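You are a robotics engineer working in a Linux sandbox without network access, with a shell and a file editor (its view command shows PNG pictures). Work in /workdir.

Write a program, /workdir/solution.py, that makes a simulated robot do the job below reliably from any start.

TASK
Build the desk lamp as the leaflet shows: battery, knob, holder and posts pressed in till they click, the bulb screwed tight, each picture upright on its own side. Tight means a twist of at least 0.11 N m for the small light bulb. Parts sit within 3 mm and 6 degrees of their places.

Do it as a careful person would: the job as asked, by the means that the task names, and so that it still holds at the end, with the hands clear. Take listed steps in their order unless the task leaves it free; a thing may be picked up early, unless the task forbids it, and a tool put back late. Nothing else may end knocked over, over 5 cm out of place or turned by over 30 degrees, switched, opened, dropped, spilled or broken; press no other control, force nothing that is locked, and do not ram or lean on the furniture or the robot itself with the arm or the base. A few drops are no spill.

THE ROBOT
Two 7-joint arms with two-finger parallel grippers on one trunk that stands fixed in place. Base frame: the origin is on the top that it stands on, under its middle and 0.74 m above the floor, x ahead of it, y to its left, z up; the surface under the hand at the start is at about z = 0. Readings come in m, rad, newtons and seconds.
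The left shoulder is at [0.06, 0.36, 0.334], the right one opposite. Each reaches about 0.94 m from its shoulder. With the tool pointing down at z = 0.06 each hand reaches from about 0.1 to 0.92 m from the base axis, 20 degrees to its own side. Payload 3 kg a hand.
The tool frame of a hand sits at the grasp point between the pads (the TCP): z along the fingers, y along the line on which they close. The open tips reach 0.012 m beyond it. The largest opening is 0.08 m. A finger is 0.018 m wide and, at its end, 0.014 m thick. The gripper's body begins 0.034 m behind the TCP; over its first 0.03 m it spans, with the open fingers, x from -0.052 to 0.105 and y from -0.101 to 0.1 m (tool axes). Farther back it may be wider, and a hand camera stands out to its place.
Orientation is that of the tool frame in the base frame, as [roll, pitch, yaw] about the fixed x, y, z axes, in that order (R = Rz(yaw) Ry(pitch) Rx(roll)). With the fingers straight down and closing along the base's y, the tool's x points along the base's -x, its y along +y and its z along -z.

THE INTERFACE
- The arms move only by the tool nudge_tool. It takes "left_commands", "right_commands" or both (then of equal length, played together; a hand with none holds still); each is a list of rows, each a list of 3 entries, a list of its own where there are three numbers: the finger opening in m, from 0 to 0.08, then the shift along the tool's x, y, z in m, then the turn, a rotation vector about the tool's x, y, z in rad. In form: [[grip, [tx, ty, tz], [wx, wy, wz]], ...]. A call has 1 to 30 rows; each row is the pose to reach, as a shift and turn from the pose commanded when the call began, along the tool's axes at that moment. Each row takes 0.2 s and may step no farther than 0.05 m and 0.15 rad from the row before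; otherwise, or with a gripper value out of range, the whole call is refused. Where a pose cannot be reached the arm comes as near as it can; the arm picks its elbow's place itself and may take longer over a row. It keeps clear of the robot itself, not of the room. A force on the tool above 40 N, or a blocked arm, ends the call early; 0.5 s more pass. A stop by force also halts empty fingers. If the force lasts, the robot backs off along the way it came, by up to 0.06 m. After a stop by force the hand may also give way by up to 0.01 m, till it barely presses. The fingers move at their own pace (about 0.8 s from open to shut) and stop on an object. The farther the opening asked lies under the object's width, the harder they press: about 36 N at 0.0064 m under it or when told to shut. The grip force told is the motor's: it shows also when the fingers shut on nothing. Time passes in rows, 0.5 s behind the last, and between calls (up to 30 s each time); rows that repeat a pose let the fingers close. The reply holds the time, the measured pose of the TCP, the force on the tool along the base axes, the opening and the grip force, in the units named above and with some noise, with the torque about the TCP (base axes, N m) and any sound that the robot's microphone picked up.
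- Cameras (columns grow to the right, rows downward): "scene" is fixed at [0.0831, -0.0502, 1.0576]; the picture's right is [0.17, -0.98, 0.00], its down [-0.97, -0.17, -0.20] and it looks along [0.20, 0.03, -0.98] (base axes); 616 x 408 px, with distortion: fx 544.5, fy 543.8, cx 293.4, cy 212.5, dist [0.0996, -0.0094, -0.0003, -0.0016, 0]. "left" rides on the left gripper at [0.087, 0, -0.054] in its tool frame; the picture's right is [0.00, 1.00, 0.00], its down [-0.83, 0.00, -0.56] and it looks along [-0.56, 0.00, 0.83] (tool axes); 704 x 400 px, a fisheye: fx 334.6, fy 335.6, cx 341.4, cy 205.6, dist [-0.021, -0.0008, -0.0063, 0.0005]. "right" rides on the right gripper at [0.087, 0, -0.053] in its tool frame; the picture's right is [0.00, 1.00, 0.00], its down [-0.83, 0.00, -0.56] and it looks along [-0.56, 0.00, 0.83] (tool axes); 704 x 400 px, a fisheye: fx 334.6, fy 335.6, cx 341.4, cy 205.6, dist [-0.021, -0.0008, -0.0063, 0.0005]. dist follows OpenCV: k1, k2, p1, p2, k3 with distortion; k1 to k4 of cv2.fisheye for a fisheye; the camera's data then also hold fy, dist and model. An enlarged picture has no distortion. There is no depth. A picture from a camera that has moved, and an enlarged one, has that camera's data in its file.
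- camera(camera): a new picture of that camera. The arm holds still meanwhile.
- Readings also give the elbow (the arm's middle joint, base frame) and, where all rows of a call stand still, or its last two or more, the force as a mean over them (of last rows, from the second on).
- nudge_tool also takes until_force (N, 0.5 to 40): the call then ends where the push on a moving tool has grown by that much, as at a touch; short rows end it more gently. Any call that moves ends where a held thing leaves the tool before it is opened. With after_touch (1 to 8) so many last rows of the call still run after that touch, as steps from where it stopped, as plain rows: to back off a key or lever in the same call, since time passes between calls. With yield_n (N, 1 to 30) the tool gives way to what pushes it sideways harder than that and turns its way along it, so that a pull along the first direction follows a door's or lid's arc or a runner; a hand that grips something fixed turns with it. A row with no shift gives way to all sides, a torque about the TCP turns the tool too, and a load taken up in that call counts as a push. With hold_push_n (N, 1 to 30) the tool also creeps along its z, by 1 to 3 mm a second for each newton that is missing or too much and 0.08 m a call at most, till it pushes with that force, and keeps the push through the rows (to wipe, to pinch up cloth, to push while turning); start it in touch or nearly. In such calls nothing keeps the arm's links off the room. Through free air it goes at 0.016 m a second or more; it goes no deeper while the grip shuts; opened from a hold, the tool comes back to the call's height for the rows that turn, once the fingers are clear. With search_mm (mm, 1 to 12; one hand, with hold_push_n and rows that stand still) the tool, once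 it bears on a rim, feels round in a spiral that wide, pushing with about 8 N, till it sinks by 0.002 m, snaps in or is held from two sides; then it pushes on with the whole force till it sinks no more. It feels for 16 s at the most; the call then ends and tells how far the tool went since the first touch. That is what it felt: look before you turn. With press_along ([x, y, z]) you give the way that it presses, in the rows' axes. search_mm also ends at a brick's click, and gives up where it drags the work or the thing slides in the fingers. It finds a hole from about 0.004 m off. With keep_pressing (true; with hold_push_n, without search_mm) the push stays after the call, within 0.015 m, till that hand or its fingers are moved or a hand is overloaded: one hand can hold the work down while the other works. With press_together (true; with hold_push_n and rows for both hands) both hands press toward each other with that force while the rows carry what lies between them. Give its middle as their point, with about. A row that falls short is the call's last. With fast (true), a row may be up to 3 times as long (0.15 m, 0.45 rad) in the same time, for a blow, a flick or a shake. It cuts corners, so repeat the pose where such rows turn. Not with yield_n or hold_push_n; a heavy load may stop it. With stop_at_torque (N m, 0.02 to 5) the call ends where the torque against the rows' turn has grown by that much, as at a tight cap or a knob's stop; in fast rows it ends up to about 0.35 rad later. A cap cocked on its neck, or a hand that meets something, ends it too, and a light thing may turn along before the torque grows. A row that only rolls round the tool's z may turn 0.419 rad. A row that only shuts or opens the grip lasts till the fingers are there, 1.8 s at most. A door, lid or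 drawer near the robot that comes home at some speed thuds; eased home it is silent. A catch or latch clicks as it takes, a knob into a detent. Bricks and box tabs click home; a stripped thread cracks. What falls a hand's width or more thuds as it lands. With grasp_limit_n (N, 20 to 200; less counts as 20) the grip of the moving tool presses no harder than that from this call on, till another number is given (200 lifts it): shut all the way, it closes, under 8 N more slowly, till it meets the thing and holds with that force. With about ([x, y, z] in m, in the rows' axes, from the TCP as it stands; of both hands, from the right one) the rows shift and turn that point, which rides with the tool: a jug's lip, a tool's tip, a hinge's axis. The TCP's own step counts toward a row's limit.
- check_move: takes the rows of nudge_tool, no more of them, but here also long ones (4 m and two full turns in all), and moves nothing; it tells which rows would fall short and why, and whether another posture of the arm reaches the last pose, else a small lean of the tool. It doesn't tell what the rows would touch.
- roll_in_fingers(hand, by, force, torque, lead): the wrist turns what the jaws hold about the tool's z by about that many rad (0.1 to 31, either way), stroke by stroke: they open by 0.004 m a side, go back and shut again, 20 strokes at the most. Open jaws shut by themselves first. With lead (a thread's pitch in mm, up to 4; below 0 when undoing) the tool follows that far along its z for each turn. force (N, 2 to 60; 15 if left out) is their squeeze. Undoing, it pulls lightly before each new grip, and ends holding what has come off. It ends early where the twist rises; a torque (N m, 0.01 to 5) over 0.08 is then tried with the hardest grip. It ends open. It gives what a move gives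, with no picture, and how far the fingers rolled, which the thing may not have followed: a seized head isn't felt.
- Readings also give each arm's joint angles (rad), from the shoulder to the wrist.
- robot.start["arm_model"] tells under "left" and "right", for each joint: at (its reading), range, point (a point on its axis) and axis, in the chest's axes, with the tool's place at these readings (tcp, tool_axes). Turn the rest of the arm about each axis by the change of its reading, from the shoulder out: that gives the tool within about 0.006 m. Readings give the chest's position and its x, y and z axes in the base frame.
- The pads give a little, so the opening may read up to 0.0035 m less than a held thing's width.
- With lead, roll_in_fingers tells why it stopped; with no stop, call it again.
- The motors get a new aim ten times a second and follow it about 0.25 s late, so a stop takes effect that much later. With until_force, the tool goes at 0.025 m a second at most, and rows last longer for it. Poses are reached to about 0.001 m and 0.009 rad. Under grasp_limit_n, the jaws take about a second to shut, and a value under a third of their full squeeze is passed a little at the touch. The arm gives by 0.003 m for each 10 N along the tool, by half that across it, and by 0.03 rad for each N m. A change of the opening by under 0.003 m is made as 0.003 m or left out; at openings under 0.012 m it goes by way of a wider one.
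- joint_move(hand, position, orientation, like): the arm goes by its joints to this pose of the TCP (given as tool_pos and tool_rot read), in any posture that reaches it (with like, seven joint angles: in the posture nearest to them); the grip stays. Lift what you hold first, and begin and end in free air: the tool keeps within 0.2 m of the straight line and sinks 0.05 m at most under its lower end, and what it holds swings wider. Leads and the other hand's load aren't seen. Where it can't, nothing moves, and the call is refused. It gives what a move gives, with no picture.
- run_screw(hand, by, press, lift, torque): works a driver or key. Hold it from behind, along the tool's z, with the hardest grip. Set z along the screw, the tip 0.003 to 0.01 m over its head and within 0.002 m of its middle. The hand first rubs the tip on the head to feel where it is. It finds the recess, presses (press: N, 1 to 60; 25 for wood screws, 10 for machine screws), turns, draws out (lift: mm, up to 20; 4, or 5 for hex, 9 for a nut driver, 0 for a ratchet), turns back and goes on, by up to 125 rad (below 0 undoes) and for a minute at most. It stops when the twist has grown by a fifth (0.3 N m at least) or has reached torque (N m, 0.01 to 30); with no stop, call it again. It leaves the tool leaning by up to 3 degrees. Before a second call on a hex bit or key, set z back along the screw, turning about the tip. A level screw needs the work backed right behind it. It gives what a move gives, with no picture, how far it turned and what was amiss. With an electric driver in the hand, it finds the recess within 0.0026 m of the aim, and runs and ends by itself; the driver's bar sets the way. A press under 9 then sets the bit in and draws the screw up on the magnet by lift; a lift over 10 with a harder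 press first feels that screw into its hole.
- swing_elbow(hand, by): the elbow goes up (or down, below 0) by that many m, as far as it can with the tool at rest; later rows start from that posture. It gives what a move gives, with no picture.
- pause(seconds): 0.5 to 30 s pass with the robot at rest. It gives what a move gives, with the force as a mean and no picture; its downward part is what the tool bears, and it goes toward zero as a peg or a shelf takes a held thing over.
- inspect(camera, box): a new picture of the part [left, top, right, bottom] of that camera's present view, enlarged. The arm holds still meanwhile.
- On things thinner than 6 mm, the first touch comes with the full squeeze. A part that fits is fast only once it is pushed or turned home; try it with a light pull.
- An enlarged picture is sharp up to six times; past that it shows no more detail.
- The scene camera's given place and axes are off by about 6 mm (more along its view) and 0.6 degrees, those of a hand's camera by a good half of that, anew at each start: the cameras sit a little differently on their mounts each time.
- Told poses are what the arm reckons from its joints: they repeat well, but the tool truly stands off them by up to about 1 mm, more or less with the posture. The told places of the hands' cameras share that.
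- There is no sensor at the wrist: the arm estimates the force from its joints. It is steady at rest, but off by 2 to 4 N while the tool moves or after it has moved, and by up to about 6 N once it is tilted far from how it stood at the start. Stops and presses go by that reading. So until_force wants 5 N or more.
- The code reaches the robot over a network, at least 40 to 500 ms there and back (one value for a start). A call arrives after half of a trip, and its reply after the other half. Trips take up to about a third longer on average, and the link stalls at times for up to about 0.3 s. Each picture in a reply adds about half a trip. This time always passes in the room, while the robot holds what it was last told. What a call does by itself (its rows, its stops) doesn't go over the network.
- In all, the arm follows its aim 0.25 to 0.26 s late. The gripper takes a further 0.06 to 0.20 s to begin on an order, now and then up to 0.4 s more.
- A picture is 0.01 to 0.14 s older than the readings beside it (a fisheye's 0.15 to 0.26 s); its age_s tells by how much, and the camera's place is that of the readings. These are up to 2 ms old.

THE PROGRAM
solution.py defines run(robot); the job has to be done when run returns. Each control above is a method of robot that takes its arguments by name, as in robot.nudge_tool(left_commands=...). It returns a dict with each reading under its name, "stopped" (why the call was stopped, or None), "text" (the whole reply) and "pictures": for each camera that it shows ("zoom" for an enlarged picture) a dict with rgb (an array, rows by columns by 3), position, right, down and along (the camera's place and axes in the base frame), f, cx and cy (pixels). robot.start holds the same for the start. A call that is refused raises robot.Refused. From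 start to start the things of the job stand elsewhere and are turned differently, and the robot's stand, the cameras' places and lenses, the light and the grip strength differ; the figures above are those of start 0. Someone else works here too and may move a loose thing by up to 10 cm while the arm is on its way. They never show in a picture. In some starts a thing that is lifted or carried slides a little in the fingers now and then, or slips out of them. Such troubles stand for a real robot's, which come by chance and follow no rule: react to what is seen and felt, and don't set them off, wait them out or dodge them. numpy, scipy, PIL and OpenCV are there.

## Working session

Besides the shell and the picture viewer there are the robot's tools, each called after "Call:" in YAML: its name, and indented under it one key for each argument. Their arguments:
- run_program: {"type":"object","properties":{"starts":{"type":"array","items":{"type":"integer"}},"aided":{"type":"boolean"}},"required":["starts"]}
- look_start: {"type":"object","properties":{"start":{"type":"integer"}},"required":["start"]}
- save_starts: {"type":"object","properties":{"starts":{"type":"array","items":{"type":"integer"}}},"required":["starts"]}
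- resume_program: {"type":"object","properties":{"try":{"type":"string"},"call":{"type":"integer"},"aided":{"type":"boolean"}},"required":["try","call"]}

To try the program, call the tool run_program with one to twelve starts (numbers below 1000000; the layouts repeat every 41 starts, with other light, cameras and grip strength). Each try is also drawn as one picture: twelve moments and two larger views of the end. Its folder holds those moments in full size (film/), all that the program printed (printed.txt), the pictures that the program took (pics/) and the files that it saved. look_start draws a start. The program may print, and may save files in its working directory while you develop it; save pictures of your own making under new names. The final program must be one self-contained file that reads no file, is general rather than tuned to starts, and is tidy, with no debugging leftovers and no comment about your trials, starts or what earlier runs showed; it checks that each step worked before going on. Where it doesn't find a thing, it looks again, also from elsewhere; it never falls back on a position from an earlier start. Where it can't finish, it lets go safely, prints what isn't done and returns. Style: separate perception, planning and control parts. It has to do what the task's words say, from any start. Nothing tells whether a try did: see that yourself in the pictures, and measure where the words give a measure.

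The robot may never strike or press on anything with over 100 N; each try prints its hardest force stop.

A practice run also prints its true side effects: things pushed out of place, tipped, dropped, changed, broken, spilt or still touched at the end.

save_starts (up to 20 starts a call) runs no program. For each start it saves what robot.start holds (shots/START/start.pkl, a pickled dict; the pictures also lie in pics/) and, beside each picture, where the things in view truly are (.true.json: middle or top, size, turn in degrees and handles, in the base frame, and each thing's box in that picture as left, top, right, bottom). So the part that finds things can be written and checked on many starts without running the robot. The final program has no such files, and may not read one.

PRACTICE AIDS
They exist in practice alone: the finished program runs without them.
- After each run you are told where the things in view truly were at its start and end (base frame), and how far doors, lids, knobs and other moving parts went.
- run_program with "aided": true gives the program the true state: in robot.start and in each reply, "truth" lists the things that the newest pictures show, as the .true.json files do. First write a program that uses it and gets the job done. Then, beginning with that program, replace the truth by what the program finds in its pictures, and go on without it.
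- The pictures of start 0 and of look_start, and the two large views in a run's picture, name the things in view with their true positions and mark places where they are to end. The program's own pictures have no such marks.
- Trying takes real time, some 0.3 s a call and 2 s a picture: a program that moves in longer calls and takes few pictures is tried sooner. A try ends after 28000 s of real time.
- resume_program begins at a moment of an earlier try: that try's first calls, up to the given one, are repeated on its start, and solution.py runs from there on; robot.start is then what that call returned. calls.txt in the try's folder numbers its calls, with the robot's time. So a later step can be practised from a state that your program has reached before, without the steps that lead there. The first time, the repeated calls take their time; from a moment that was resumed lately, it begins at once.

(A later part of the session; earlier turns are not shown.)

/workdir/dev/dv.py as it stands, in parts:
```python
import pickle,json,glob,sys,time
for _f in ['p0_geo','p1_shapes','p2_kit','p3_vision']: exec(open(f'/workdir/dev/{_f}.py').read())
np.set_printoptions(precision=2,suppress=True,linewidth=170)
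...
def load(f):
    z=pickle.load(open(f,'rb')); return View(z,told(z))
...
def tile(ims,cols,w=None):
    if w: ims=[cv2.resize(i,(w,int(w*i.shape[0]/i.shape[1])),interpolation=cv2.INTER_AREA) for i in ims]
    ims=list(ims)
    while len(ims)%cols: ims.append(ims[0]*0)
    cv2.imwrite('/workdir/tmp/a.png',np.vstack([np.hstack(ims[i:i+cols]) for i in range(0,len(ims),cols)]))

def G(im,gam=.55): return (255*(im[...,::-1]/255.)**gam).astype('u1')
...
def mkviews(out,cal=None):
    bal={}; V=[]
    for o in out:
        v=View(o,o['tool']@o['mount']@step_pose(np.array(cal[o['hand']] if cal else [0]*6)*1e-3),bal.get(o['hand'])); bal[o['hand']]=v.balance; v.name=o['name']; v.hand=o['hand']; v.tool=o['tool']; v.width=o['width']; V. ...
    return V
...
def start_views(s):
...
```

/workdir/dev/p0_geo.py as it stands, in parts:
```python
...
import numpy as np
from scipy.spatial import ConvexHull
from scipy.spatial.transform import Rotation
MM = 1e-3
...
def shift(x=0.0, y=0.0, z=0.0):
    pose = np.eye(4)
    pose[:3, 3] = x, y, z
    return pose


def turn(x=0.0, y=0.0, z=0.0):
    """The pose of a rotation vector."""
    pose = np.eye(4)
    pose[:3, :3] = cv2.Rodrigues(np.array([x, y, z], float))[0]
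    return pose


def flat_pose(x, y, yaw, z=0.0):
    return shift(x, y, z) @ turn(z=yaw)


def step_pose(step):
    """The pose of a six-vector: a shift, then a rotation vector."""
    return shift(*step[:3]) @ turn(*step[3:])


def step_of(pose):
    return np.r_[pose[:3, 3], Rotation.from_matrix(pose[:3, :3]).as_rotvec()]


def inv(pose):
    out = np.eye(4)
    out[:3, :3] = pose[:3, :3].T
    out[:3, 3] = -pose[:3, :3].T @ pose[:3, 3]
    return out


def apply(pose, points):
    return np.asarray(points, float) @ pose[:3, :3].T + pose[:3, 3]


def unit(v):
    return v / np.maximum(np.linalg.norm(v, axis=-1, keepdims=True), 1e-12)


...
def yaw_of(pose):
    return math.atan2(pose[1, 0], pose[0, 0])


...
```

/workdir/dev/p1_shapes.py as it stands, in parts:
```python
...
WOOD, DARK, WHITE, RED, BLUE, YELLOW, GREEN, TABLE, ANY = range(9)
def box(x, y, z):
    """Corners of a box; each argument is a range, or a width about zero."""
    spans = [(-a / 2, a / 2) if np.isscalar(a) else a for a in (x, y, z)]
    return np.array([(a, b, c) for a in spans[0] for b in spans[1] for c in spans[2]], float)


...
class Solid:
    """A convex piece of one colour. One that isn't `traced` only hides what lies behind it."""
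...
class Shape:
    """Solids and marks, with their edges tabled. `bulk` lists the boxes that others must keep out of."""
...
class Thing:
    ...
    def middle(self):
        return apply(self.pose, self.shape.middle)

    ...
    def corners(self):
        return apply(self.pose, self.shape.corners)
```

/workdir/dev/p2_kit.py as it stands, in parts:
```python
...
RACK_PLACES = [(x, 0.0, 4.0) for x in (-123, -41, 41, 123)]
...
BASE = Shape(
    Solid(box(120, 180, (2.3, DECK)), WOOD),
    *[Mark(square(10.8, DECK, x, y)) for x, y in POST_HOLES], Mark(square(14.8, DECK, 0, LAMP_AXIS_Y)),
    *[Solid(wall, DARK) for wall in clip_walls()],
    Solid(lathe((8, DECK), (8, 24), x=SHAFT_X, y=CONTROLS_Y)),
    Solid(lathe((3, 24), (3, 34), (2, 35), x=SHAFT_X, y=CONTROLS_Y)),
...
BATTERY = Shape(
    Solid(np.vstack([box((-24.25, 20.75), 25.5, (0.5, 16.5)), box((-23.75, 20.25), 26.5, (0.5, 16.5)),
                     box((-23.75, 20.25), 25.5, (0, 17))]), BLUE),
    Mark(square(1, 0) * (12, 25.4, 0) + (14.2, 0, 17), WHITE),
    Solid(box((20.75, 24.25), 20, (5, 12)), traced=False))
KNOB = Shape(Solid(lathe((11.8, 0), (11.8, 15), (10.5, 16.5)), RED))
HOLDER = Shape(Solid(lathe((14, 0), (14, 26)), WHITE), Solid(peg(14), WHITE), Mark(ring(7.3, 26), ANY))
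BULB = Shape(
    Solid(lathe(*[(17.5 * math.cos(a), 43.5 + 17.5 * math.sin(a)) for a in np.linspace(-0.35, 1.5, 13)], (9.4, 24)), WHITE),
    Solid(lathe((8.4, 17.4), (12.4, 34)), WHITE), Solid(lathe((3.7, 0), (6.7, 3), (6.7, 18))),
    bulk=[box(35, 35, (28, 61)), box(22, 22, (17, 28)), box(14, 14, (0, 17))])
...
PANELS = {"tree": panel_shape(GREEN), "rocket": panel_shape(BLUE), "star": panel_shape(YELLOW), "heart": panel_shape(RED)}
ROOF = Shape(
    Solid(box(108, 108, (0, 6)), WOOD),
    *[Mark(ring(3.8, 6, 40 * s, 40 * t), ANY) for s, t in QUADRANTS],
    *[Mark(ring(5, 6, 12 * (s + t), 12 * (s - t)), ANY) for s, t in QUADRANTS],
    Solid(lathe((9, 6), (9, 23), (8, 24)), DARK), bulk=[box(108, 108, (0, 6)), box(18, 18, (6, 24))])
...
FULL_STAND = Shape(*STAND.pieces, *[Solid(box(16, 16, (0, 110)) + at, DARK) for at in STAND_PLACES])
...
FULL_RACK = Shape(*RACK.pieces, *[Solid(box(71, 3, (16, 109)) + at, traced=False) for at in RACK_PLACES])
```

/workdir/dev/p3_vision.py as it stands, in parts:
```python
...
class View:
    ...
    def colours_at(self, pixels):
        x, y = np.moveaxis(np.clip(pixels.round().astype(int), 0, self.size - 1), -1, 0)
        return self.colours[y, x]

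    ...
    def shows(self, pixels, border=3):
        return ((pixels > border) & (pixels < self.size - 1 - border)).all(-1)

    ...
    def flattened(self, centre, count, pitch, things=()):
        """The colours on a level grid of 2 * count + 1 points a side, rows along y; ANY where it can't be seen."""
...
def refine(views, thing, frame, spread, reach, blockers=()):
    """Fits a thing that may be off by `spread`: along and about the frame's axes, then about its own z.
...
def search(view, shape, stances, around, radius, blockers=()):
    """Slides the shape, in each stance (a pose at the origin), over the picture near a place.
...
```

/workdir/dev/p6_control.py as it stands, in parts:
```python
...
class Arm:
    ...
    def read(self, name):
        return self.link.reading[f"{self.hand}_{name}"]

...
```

View /workdir/tmp/a.png

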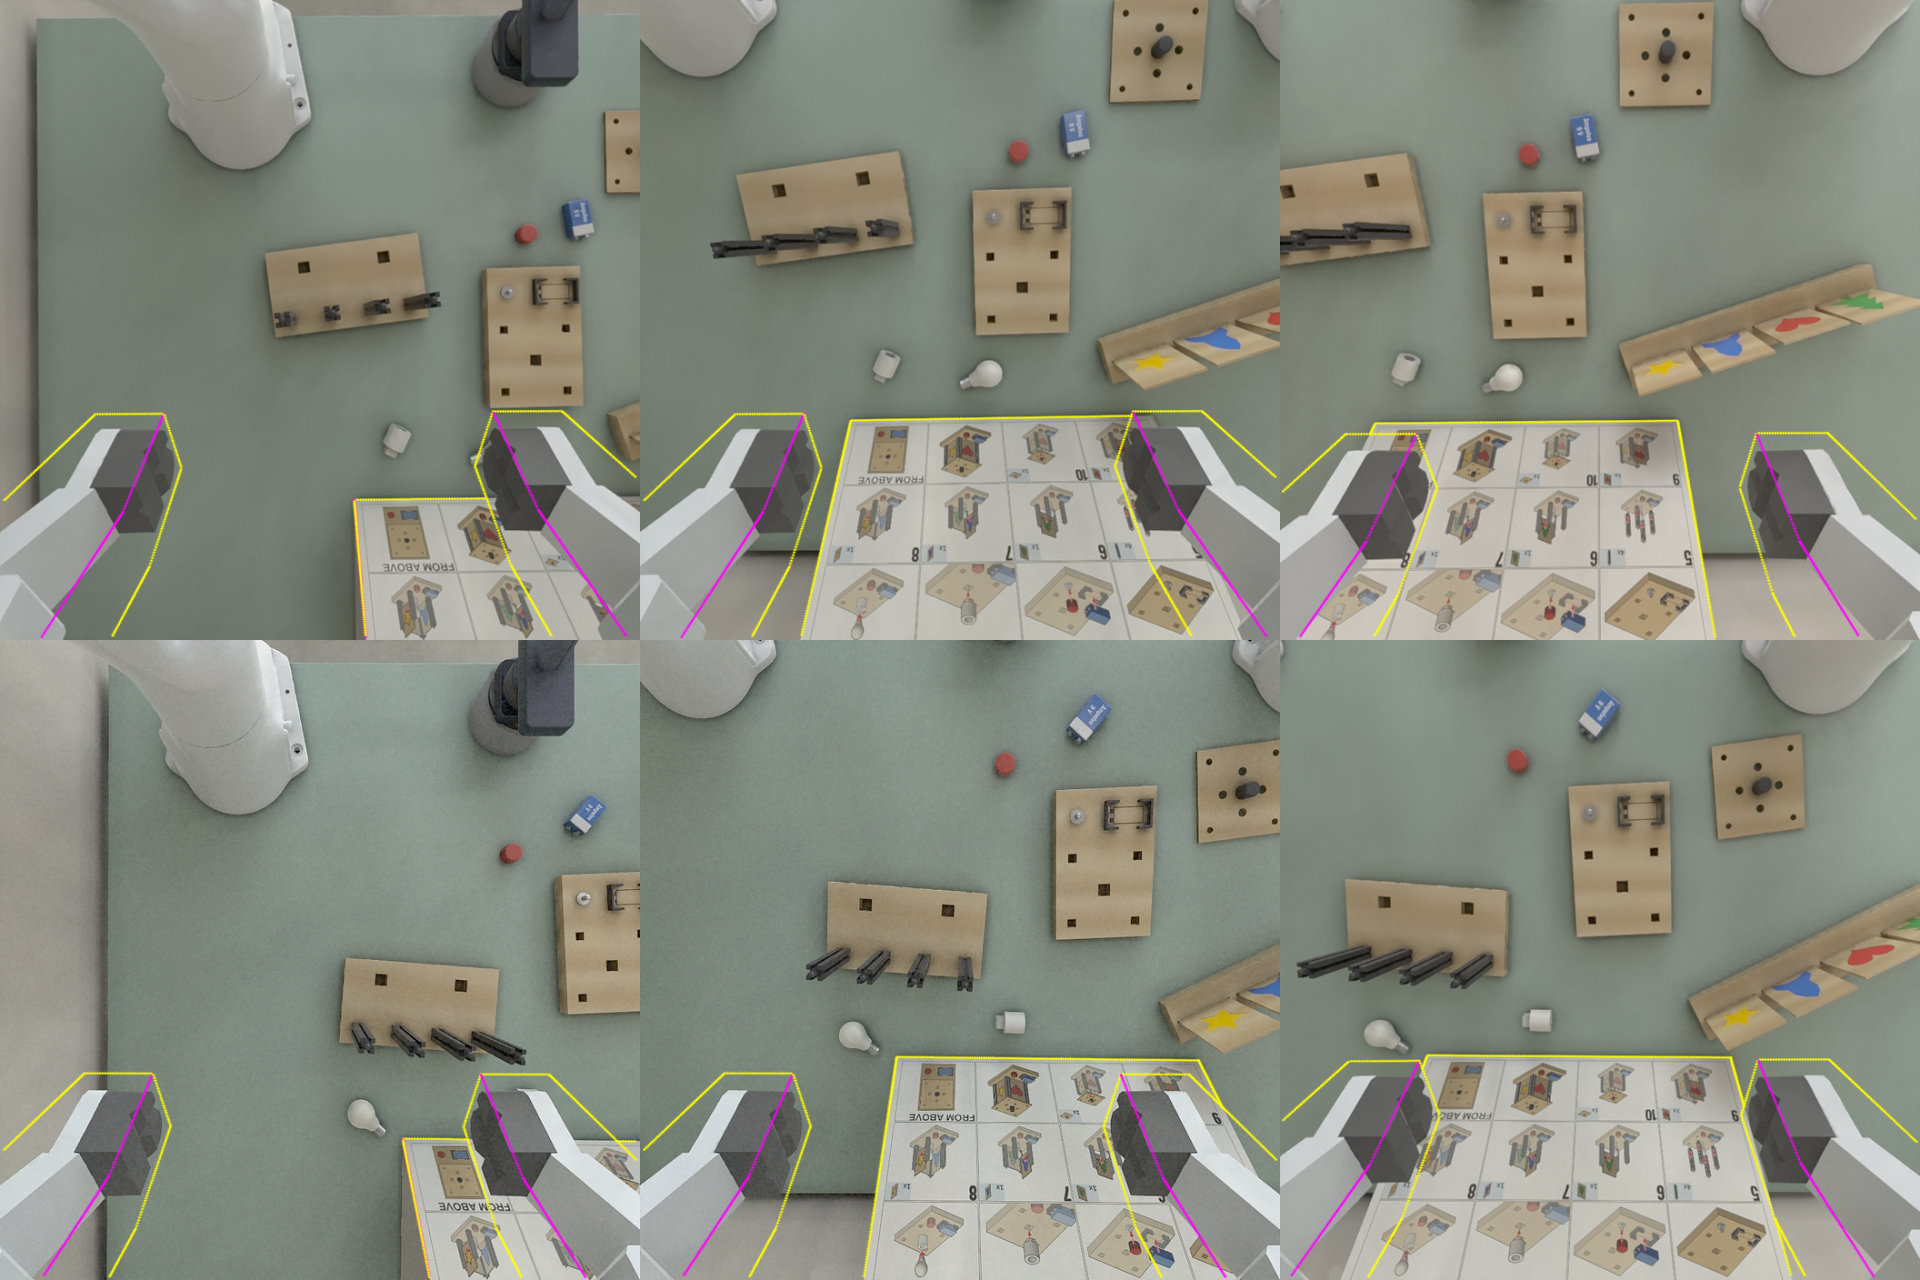

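```bash
cd /workdir; cat > tmp/t.py <<'E'
exec(open('/workdir/dev/dv.py').read())
ims=[G(pickle.load(open(f'runs/004_start0/{n}.pkl','rb'))['rgb'],.45) for n in 'fin_a fin_b fin_front fin_front30 fin_obl fin_side'.split()]
tile(ims,3,600)
E
python3 tmp/t.py
```

```text
(no output)
```

View /workdir/tmp/a.png

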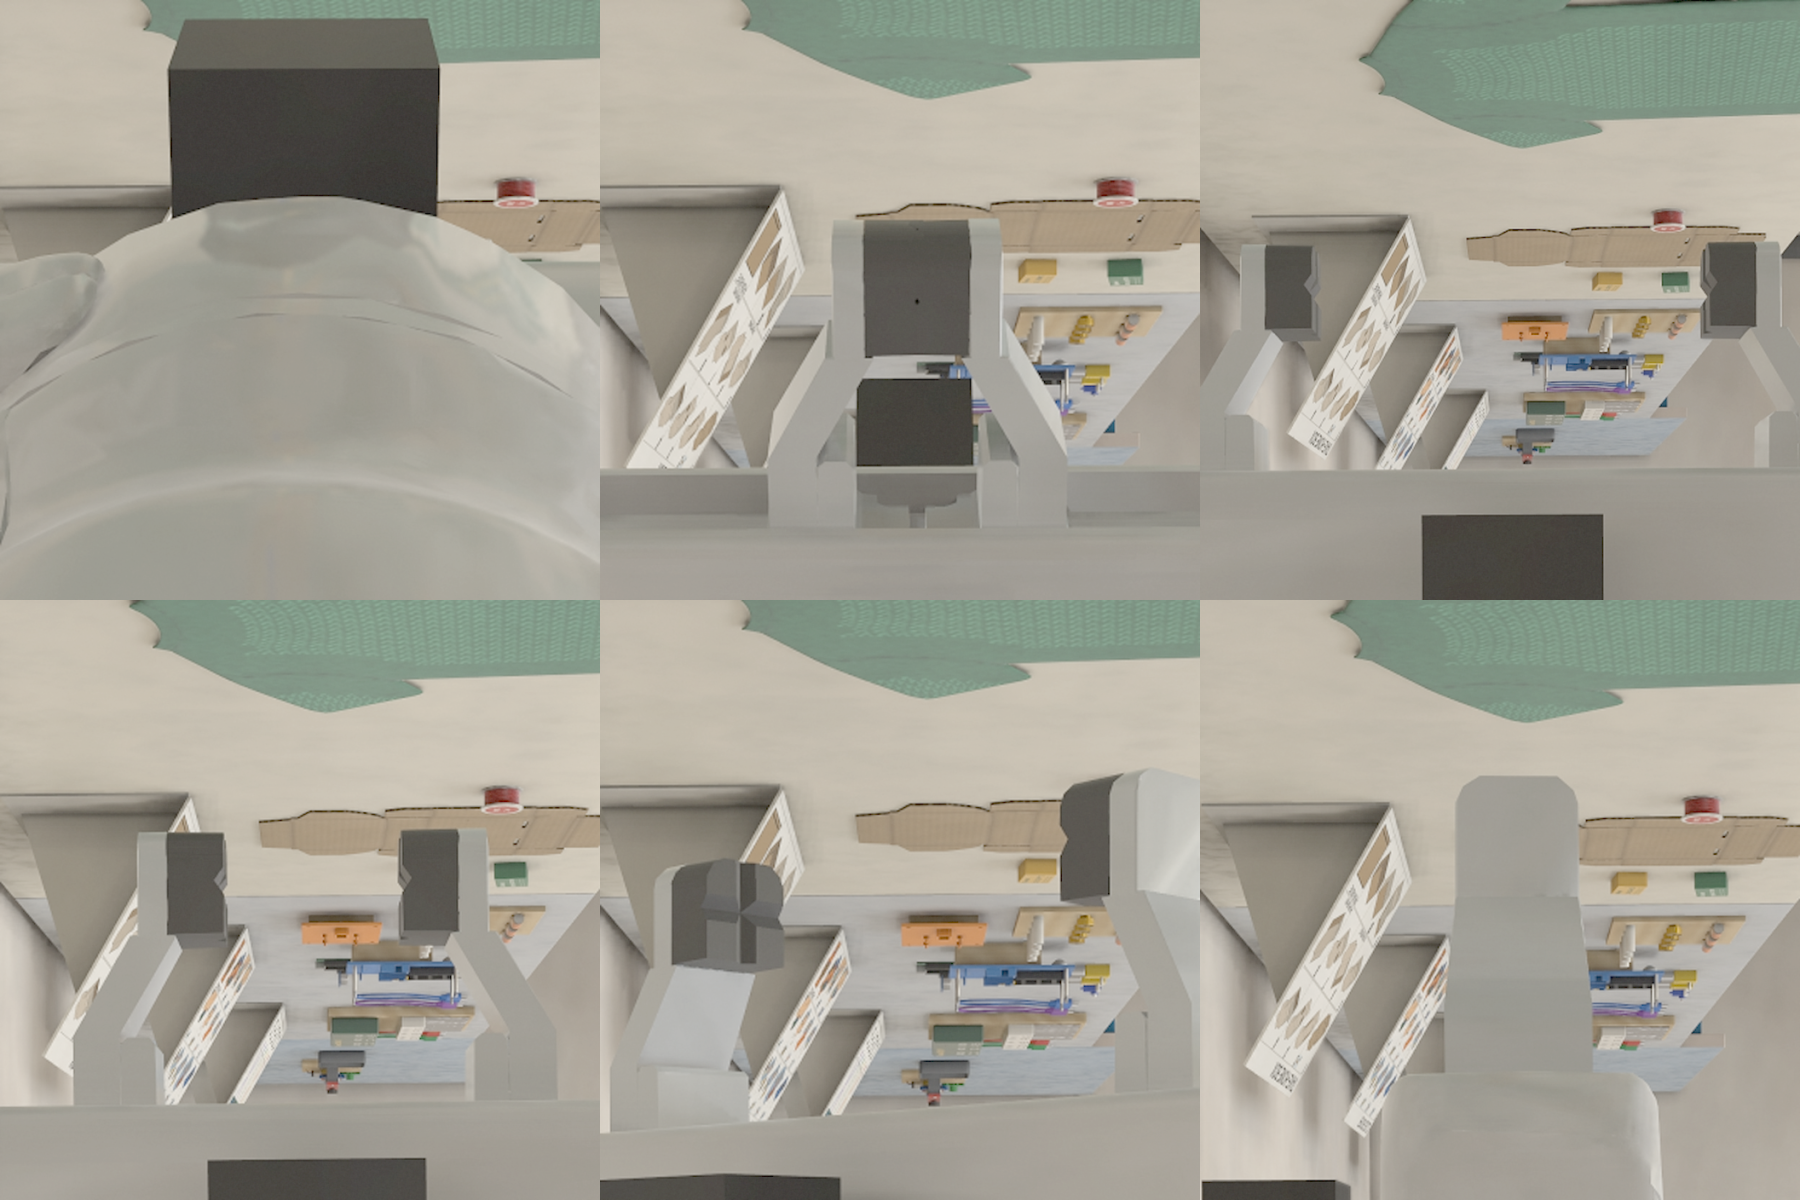

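```bash
cd /workdir; cat >> dev/p2_kit.py <<'E'
LEAFLET = Shape(Solid(box(420, (0, 300), (-3, 0)), WHITE), bulk=[box(420, (-6, 300), (-170, 0))])
LEAFLET_FOOT = Shape(Solid(box(420, (0, 70), (-3, 0)), WHITE))
FINGER = Shape(Solid([(x, y, z) for x in (-10, 10)
                      for y, z in ((0, 12.5), (15, 12.5), (0, -10), (30, -30), (32, -50), (8, -50))]))
PALM = Shape(Solid(box(48, 208, (-150, -34))), Solid(box((-52, 115), 48, (-95, -40))))


def stances(shape, turns, *tilts, period=2 * math.pi):
    """The ways in which a shape may rest on the table: each tilt, turned in steps about the vertical."""
    rests = [shift(z=-apply(tilt, shape.points)[:, 2].min()) @ tilt for tilt in tilts or [np.eye(4)]]
    return [turn(z=period * k / turns) @ rest for rest in rests for k in range(turns)]


ON_SIDE, ON_HEAD = turn(y=math.pi / 2), turn(x=math.pi)
STANCES = {
    BASE: stances(BASE, 60), FULL_STAND: stances(FULL_STAND, 60), FULL_RACK: stances(FULL_RACK, 45, period=math.pi),
    LEAFLET_FOOT: [turn(z=a - math.pi / 2) @ shift(z=0.006) @ turn(x=math.pi / 3) for a in np.linspace(-0.4, 0.4, 21)],
    BATTERY: stances(BATTERY, 24), KNOB: stances(KNOB, 1), HOLDER: stances(HOLDER, 24, ON_SIDE),
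    BULB: stances(BULB, 24, turn(y=1.31)), ROOF: stances(ROOF, 15, period=math.pi / 2)}
E
cat > dev/p4_find.py <<'E'


# ======================================================================================
# Perception: finding things
# ======================================================================================

RESTING = (0.01, 0.01, 0.7 * MM, 0.008, 0.008, 0.2, 0.0)
TABLE_MIDDLE, TABLE_STEPS, TABLE_PITCH = np.array([0.3, 0.0, 0.012]), 140, 0.005


@dataclass
class Find:
    score: float
    thing: Thing


def spot(view, shape, around, radius, blockers=()):
    """The likeliest pose of a shape that rests within `radius` of a place."""
    best = Find(0.0, None)
    for score, pose in search(view, shape, STANCES[shape], around, radius, blockers)[:3]:
        if score > max(0.3, best.score):
            thing = Thing(shape, pose)
            pose, match = refine([view], thing, shift(*thing.middle), RESTING, 0.002 + 0.05 * shape.radius, blockers)
            best = max(best, Find(score * (0.5 + 0.5 * match), Thing(shape, pose)), key=lambda find: find.score)
    return best


def patches(view, shape, blockers):
    """Places on the table that show about as much of the shape's colour as it would."""
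    flat = view.flattened(TABLE_MIDDLE, TABLE_STEPS, TABLE_PITCH, blockers)
    mask = (flat == shape.main_colour).astype(np.float32)
    size = int(min(1.2 * shape.radius, 0.09) / TABLE_PITCH) + 1
    share = cv2.blur(mask, (size, size)) - cv2.blur(mask, (3 * size, 3 * size))
    for _ in range(10):
        _, most, _, at = cv2.minMaxLoc(share)
        if most < 0.12:
            return
        cv2.circle(share, at, int(shape.radius / TABLE_PITCH) + 1, 0, -1)
        place = TABLE_MIDDLE[:2] + (np.array(at) - TABLE_STEPS) * TABLE_PITCH
        if 0 < place[0] < 0.78 and abs(place[1]) < 0.66:
            yield place


def find_things(views, shapes, known):
    """Looks for the named shapes all over the table; `known` things are ruled out. Returns those found."""
    finds = []
    for name, shape in shapes.items():
        blockers = [t for t in known if t.shape.main_colour == shape.main_colour or t.corners[:, 2].max() > 0.05]
        finds += [(name, spot(view, shape, place, 0.01 + min(shape.radius, 0.12), blockers))
                  for view in views for place in patches(view, shape, blockers)]
    found = {}
    for name, find in sorted(finds, key=lambda pair: -pair[1].score):
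        if find.score > 0.5 and name not in found and not any(overlap(find.thing, other) for other in found.values()):
            found[name] = find.thing
    return found


def overlap(a, b):
    def covers(thing, point):
        return (np.abs(apply(inv(thing.pose), point) - thing.shape.middle) < thing.shape.high - thing.shape.middle + 0.004).all()
    return covers(a, b.middle) or covers(b, a.middle)


def find_leaflet(views):
    finds = [spot(view, LEAFLET_FOOT, (0.56, 0.06), 0.2) for view in views]
    best = max(finds, key=lambda find: find.score)
    if best.score < 0.15:
        return None
    return Thing(LEAFLET, refine(views, Thing(LEAFLET, best.thing.pose), best.thing.pose[:, :], RESTING, 0.008)[0])


def right_edge(views):
    """The y at which the table ends on the right, or None if no view shows it."""
    for view in views:
        flat = view.flattened(TABLE_MIDDLE * (1, 1, 0), TABLE_STEPS, TABLE_PITCH)[:, TABLE_STEPS - 25:TABLE_STEPS + 25]
        first = int(np.argmax((flat == TABLE).mean(1) > 0.5))
        if first > 3 and (flat[first - 3] != ANY).mean() > 0.5:
            return TABLE_MIDDLE[1] + (first - TABLE_STEPS) * TABLE_PITCH
    return None


def panels_in(rack, views):
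    """Which panel stands in which slot, going by their prints' colours; None if the views don't tell."""
    poses = [rack.pose @ shift(*np.array(place) * MM) for place in RACK_PLACES]
    face = np.stack(np.meshgrid(np.linspace(-25, 25, 11), 0, np.linspace(28, 85, 11)), -1).reshape(-1, 3) * MM
    votes = np.zeros((len(poses), len(PANELS)))
    for view in views:
        for k, pose in enumerate(poses):
            pixels = view.pixels(apply(inv(view.pose) @ pose, face))
            facing = abs(unit(apply(inv(pose), view.pose[:3, 3]))[1])
            seen = view.colours_at(pixels)[view.shows(pixels)]
            votes[k] += [facing * (seen == shape.pieces[1].colour).sum() for shape in PANELS.values()]
    slots, names = linear_sum_assignment(votes, maximize=True)
    if np.sort(votes[slots, names])[1] < 3:
        return None
    return {name: Thing(PANELS[name], poses[slot]) for slot, name in zip(slots, np.array(list(PANELS))[names])}


def calibrate(views, base):
    """From views of the base by one hand: the correction to its camera's mount, and the base's pose."""
    fits = [(view, *refine([view], base, base.pose, (0.01, 0.01, 0.01, 0.03, 0.03, 0.03, 0), 0.01)) for view in views]
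    seen = [(view.pose, inv(view.pose) @ pose) for view, pose, match in fits if match > 0.5]
    if len(seen) < 3:
        return None
    level = flat_pose(*base.pose[:2, 3], yaw_of(base.pose))
    noise = np.array([0.2, 0.2, 0.3, 1.5, 1.5, 0.7]) * MM
    doubt = np.array([3, 3, 5, 7, 7, 7, 20, 20, 0.4, 1.5, 1.5, 100]) * MM

    def misses(x):
        back, mount = inv(level @ step_pose(x[6:])), step_pose(x[:6])
        return np.concatenate([step_of(back @ camera @ mount @ pose) / noise for camera, pose in seen] + [x / doubt])

    fit = least_squares(misses, np.zeros(12), x_scale=MM, loss="soft_l1", f_scale=2.0)
    if np.sqrt(np.mean(fit.fun ** 2)) > 2.5:
        return None
    return step_pose(fit.x[:6]), level @ step_pose(fit.x[6:])
E
sed -i 's/^from scipy.spatial import ConvexHull/from scipy.optimize import least_squares, linear_sum_assignment\nfrom scipy.spatial import ConvexHull/' dev/p0_geo.py
sed -i "s/'p2_kit','p3_vision'\]/'p2_kit','p3_vision','p4_find']/; s/v.width=o\['width'\];/v.width=o['width']; v.hands=[Thing(FINGER,v.tool@turn(z=a)@shift(y=v.width\/2)) for a in(0,math.pi)];/" dev/dv.py
sed -i 's/best.thing.pose\[:, :\]/shift(*best.thing.middle)/' dev/p4_find.py
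cat > tmp/t.py <<'E'
exec(open('/workdir/dev/dv.py').read())
N={'base':'lamp base','battery':'lamp battery','knob':'dimmer knob','holder':'bulb holder','bulb':'small light bulb','roof':'lamp roof','tree':'green tree panel','rocket':'blue rocket panel','star':'yellow star panel','heart':'red heart panel'}
_spot=spot; LOG=[]
def spot(v,s,*a):
    f=_spot(v,s,*a); LOG.append((s,f)); return f
for s in (1,2,3,4,5,6,7,8,9,10,12):
    V,T=start_views(s); sv=[v for v in V if v.name=='survey']; t0=time.time(); LOG.clear()
    lf=find_leaflet(sv); e=apply(lf.pose,(0,0,0))[:2]+(.0965,0)-T['lamp leaflet']['centre'][:2] if 'lamp leaflet' in T else np.zeros(2)
    print(s,'leaflet',e*1e3,'%.2f'%max(f.score for _,f in LOG),'wall',right_edge(sv),end=' ')
    SH={'rack':FULL_RACK,'stand':FULL_STAND,'base':BASE,'roof':ROOF,'battery':BATTERY,'knob':KNOB,'holder':HOLDER,'bulb':BULB}
    F=find_things(sv,SH,[lf]); print('%.1fs'%(time.time()-t0))
    r=[]
    for n,S in SH.items():
        if n not in F: r.append(n+' MISSING'); continue
        sc=[f for s_,f in LOG if s_ is S and f.thing]; good=max(f.score for f in sc if np.linalg.norm(f.thing.middle-F[n].middle)<.02); bad=max([f.score for f in sc if np.linalg.norm(f.thing.middle-F[n].middle)>=.02],default=0)
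        d=np.linalg.norm(F[n].middle[:2]-T[N[n]]['centre'][:2])*1e3 if N.get(n) in T else -1
        y=(np.degrees(yaw_of(F[n].pose))-T[N[n]]['yaw']+180)%360-180 if n in('base','battery') else 0
        r.append('%s %.2f/%.2f %.1f %.0f'%(n,good,bad,d,y))
    P=panels_in(F['rack'],sv)
    print('   ',' | '.join(r),P and ['%.1f'%(np.linalg.norm(P[n].middle[:2]-T[N[n]]['centre'][:2])*1e3) for n in P])
E
time python3 tmp/t.py
```

```text
1 leaflet [-0.32 -0.03] 0.34 wall -0.535 25.3s
    rack 0.83/0.29 -1.0 0 | stand 0.84/0.31 -1.0 0 | base 0.76/0.41 0.8 -0 | roof 0.83/0.40 1.1 0 | battery 0.76/0.00 2.3 -0 | knob 0.84/0.00 1.3 0 | holder 0.79/0.43 0.6 0 | bulb 0.82/0.58 0.8 0 ['1.4', '1.9', '0.5', '2.1']
2 leaflet [-1.67 -1.04] 0.36 wall -0.535 25.7s
    rack 0.83/0.29 -1.0 0 | stand 0.83/0.34 -1.0 0 | base 0.78/0.40 1.3 0 | roof 0.81/0.39 2.7 0 | battery 0.72/0.31 0.8 -0 | knob 0.84/0.38 2.9 0 | holder 0.76/0.44 2.3 0 | bulb 0.80/0.60 0.4 0 ['3.0', '3.5', '0.9', '2.5']
3 leaflet [0.05 1.45] 0.35 wall -0.63 30.0s
    rack 0.90/0.39 -1.0 0 | stand 0.79/0.35 -1.0 0 | base 0.72/0.38 1.5 -0 | roof 0.78/0.37 0.7 0 | battery 0.69/0.31 0.9 -0 | knob 0.84/0.33 1.1 0 | holder 0.71/0.43 0.5 0 | bulb 0.79/0.55 0.9 0 ['1.1', '1.7', '2.0', '1.2']
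4 leaflet [-1.88  0.69] 0.36 wall -0.535 29.1s
    rack 0.82/0.30 -1.0 0 | stand 0.82/0.35 -1.0 0 | base 0.76/0.41 0.3 -1 | roof 0.83/0.39 0.8 0 | battery 0.73/0.34 0.9 -0 | knob 0.84/0.44 2.5 0 | holder 0.78/0.44 1.5 0 | bulb 0.84/0.59 0.6 0 ['3.3', '2.5', '1.7', '2.4']
5 leaflet [-0.27 -4.6 ] 0.35 wall -0.535 26.0s
    rack 0.77/0.50 -1.0 0 | stand 0.82/0.34 -1.0 0 | base 0.77/0.40 1.4 -0 | roof 0.82/0.39 0.2 0 | battery 0.76/0.25 0.1 0 | knob 0.82/0.34 0.5 0 | holder 0.80/0.43 1.0 0 | bulb 0.76/0.61 0.4 0 ['1.5', '1.5', '1.6', '0.6']
6 leaflet [-0.56  0.7 ] 0.34 wall -0.535 28.9s
    rack 0.86/0.33 -1.0 0 | stand 0.82/0.31 -1.0 0 | base 0.78/0.39 1.2 0 | roof 0.82/0.39 0.3 0 | battery 0.69/0.00 1.7 1 | knob 0.85/0.00 0.5 0 | holder 0.75/0.43 1.7 0 | bulb 0.82/0.59 1.8 0 None
7 leaflet [-0.76 -0.14] 0.38 wall -0.535 28.0s
    rack 0.86/0.33 -1.0 0 | stand 0.80/0.35 -1.0 0 | base 0.77/0.40 0.4 -0 | roof 0.82/0.38 1.1 0 | battery 0.75/0.28 0.5 1 | knob 0.80/0.34 1.0 0 | holder 0.70/0.45 0.5 0 | bulb 0.76/0.59 1.5 0 ['3.2', '2.8', '0.7', '2.0']
8 left [ 2.31  3.53 -1.82 -0.06 -0.8   1.11 -0.09 -0.   -0.09 -0.09  0.96 -1.18] 0.64
8 right [ 0.08  0.41 -1.48 -0.56 -2.43  4.84  0.37 -0.21 -0.37  0.68 -0.08 -4.47] 0.59
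8 leaflet [-0.4   3.96] 0.35 wall -0.635 26.6s
    rack 0.91/0.47 -1.0 0 | stand 0.75/0.34 -1.0 0 | base 0.73/0.41 1.4 -0 | roof 0.79/0.38 1.2 0 | battery 0.68/0.28 1.3 0 | knob 0.88/0.33 1.8 0 | holder 0.69/0.42 2.9 0 | bulb 0.75/0.58 2.0 0 ['2.3', '2.2', '1.4', '2.1']
9 leaflet [-0.51  0.13] 0.35 wall -0.535 28.6s
    rack 0.81/0.31 -1.0 0 | stand 0.75/0.32 -1.0 0 | base 0.79/0.40 1.6 -0 | roof 0.85/0.39 1.5 0 | battery 0.79/0.24 1.5 -0 | knob 0.81/0.37 1.2 0 | holder 0.77/0.44 1.6 0 | bulb 0.80/0.60 0.9 0 ['2.2', '1.9', '1.6', '1.3']
10 leaflet [-0.07 -0.07] 0.34 wall -0.585 27.3s
    rack 0.84/0.32 -1.0 0 | stand 0.82/0.35 -1.0 0 | base 0.73/0.40 0.5 0 | roof 0.81/0.37 0.9 0 | battery 0.75/0.27 1.1 -0 | knob 0.83/0.34 1.0 0 | holder 0.71/0.44 0.3 0 | bulb 0.76/0.59 0.8 0 ['2.5', '1.8', '1.7', '1.6']
12 leaflet [0.32 0.25] 0.39 wall -0.63 26.5s
    rack 0.86/0.39 -1.0 0 | stand 0.80/0.35 -1.0 0 | base 0.77/0.38 1.4 0 | roof 0.78/0.36 0.8 0 | battery 0.75/0.34 0.6 1 | knob 0.84/0.37 1.1 0 | holder 0.74/0.44 1.2 0 | bulb 0.75/0.65 0.5 0 ['0.6', '1.2', '1.5', '1.1']
real	5m3.837s
user	5m32.079s
sys	0m0.668s
```

```bash
cd /workdir; ls -la . dev; wc -l dev/*.py; cat dev/build.sh
```

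```text
.:
total 72
drwxr-xr-x  9 agent agent  4096 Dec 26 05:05 .
drwxr-xr-x 22 root  root   4096 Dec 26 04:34 ..
drwxr-xr-x  2 agent agent  4096 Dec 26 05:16 __pycache__
drwxr-xr-x  2 agent agent  4096 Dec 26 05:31 dev
drwxr-xr-x  2 agent agent  4096 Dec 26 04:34 pics
drwxr-xr-x 20 agent agent  4096 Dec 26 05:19 runs
drwxr-xr-x 22 agent agent  4096 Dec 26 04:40 shots
-rw-r--r--  1 agent agent 35726 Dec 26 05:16 solution.py
drwxr-xr-x  3 agent agent  4096 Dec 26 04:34 start0
drwxr-xr-x  2 agent agent  4096 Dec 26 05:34 tmp

dev:
total 120
drwxr-xr-x 2 agent agent  4096 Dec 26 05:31 .
drwxr-xr-x 9 agent agent  4096 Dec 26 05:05 ..
-rw-r--r-- 1 agent agent  2098 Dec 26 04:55 body.py
-rwxr-xr-x 1 agent agent   138 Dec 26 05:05 build.sh
-rw-r--r-- 1 agent agent  6267 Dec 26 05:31 dv.py
-rw-r--r-- 1 agent agent  2185 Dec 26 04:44 exlib.py
-rw-r--r-- 1 agent agent  2299 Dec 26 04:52 kin.py
-rw-r--r-- 1 agent agent  1658 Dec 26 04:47 leaf.py
-rw-r--r-- 1 agent agent   507 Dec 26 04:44 mont.py
-rw-r--r-- 1 agent agent  1905 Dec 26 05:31 p0_geo.py
-rw-r--r-- 1 agent agent  4265 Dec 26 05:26 p1_shapes.py
-rw-r--r-- 1 agent agent  4904 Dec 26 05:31 p2_kit.py
-rw-r--r-- 1 agent agent 12639 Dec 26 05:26 p3_vision.py
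-rw-r--r-- 1 agent agent  5492 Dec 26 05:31 p4_find.py
-rw-r--r-- 1 agent agent 14481 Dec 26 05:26 p5_plan.py
-rw-r--r-- 1 agent agent  5441 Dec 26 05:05 p6_control.py
-rw-r--r-- 1 agent agent   614 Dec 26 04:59 t1.py
-rw-r--r-- 1 agent agent  3021 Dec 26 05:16 x_collect.py
-rw-r--r-- 1 agent agent    12 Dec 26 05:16 x_flag.py
   37 dev/body.py
   98 dev/dv.py
   39 dev/exlib.py
   44 dev/kin.py
   26 dev/leaf.py
   10 dev/mont.py
   76 dev/p0_geo.py
   94 dev/p1_shapes.py
   87 dev/p2_kit.py
  247 dev/p3_vision.py
  116 dev/p4_find.py
  274 dev/p5_plan.py
  130 dev/p6_control.py
   13 dev/t1.py
   48 dev/x_collect.py
    1 dev/x_flag.py
 1340 total
#!/bin/bash
# usage: build.sh extra-files...
cd /workdir/dev; cat p[0-6]_*.py "$@" > ../solution.py; python3 -m py_compile ../solution.py
```

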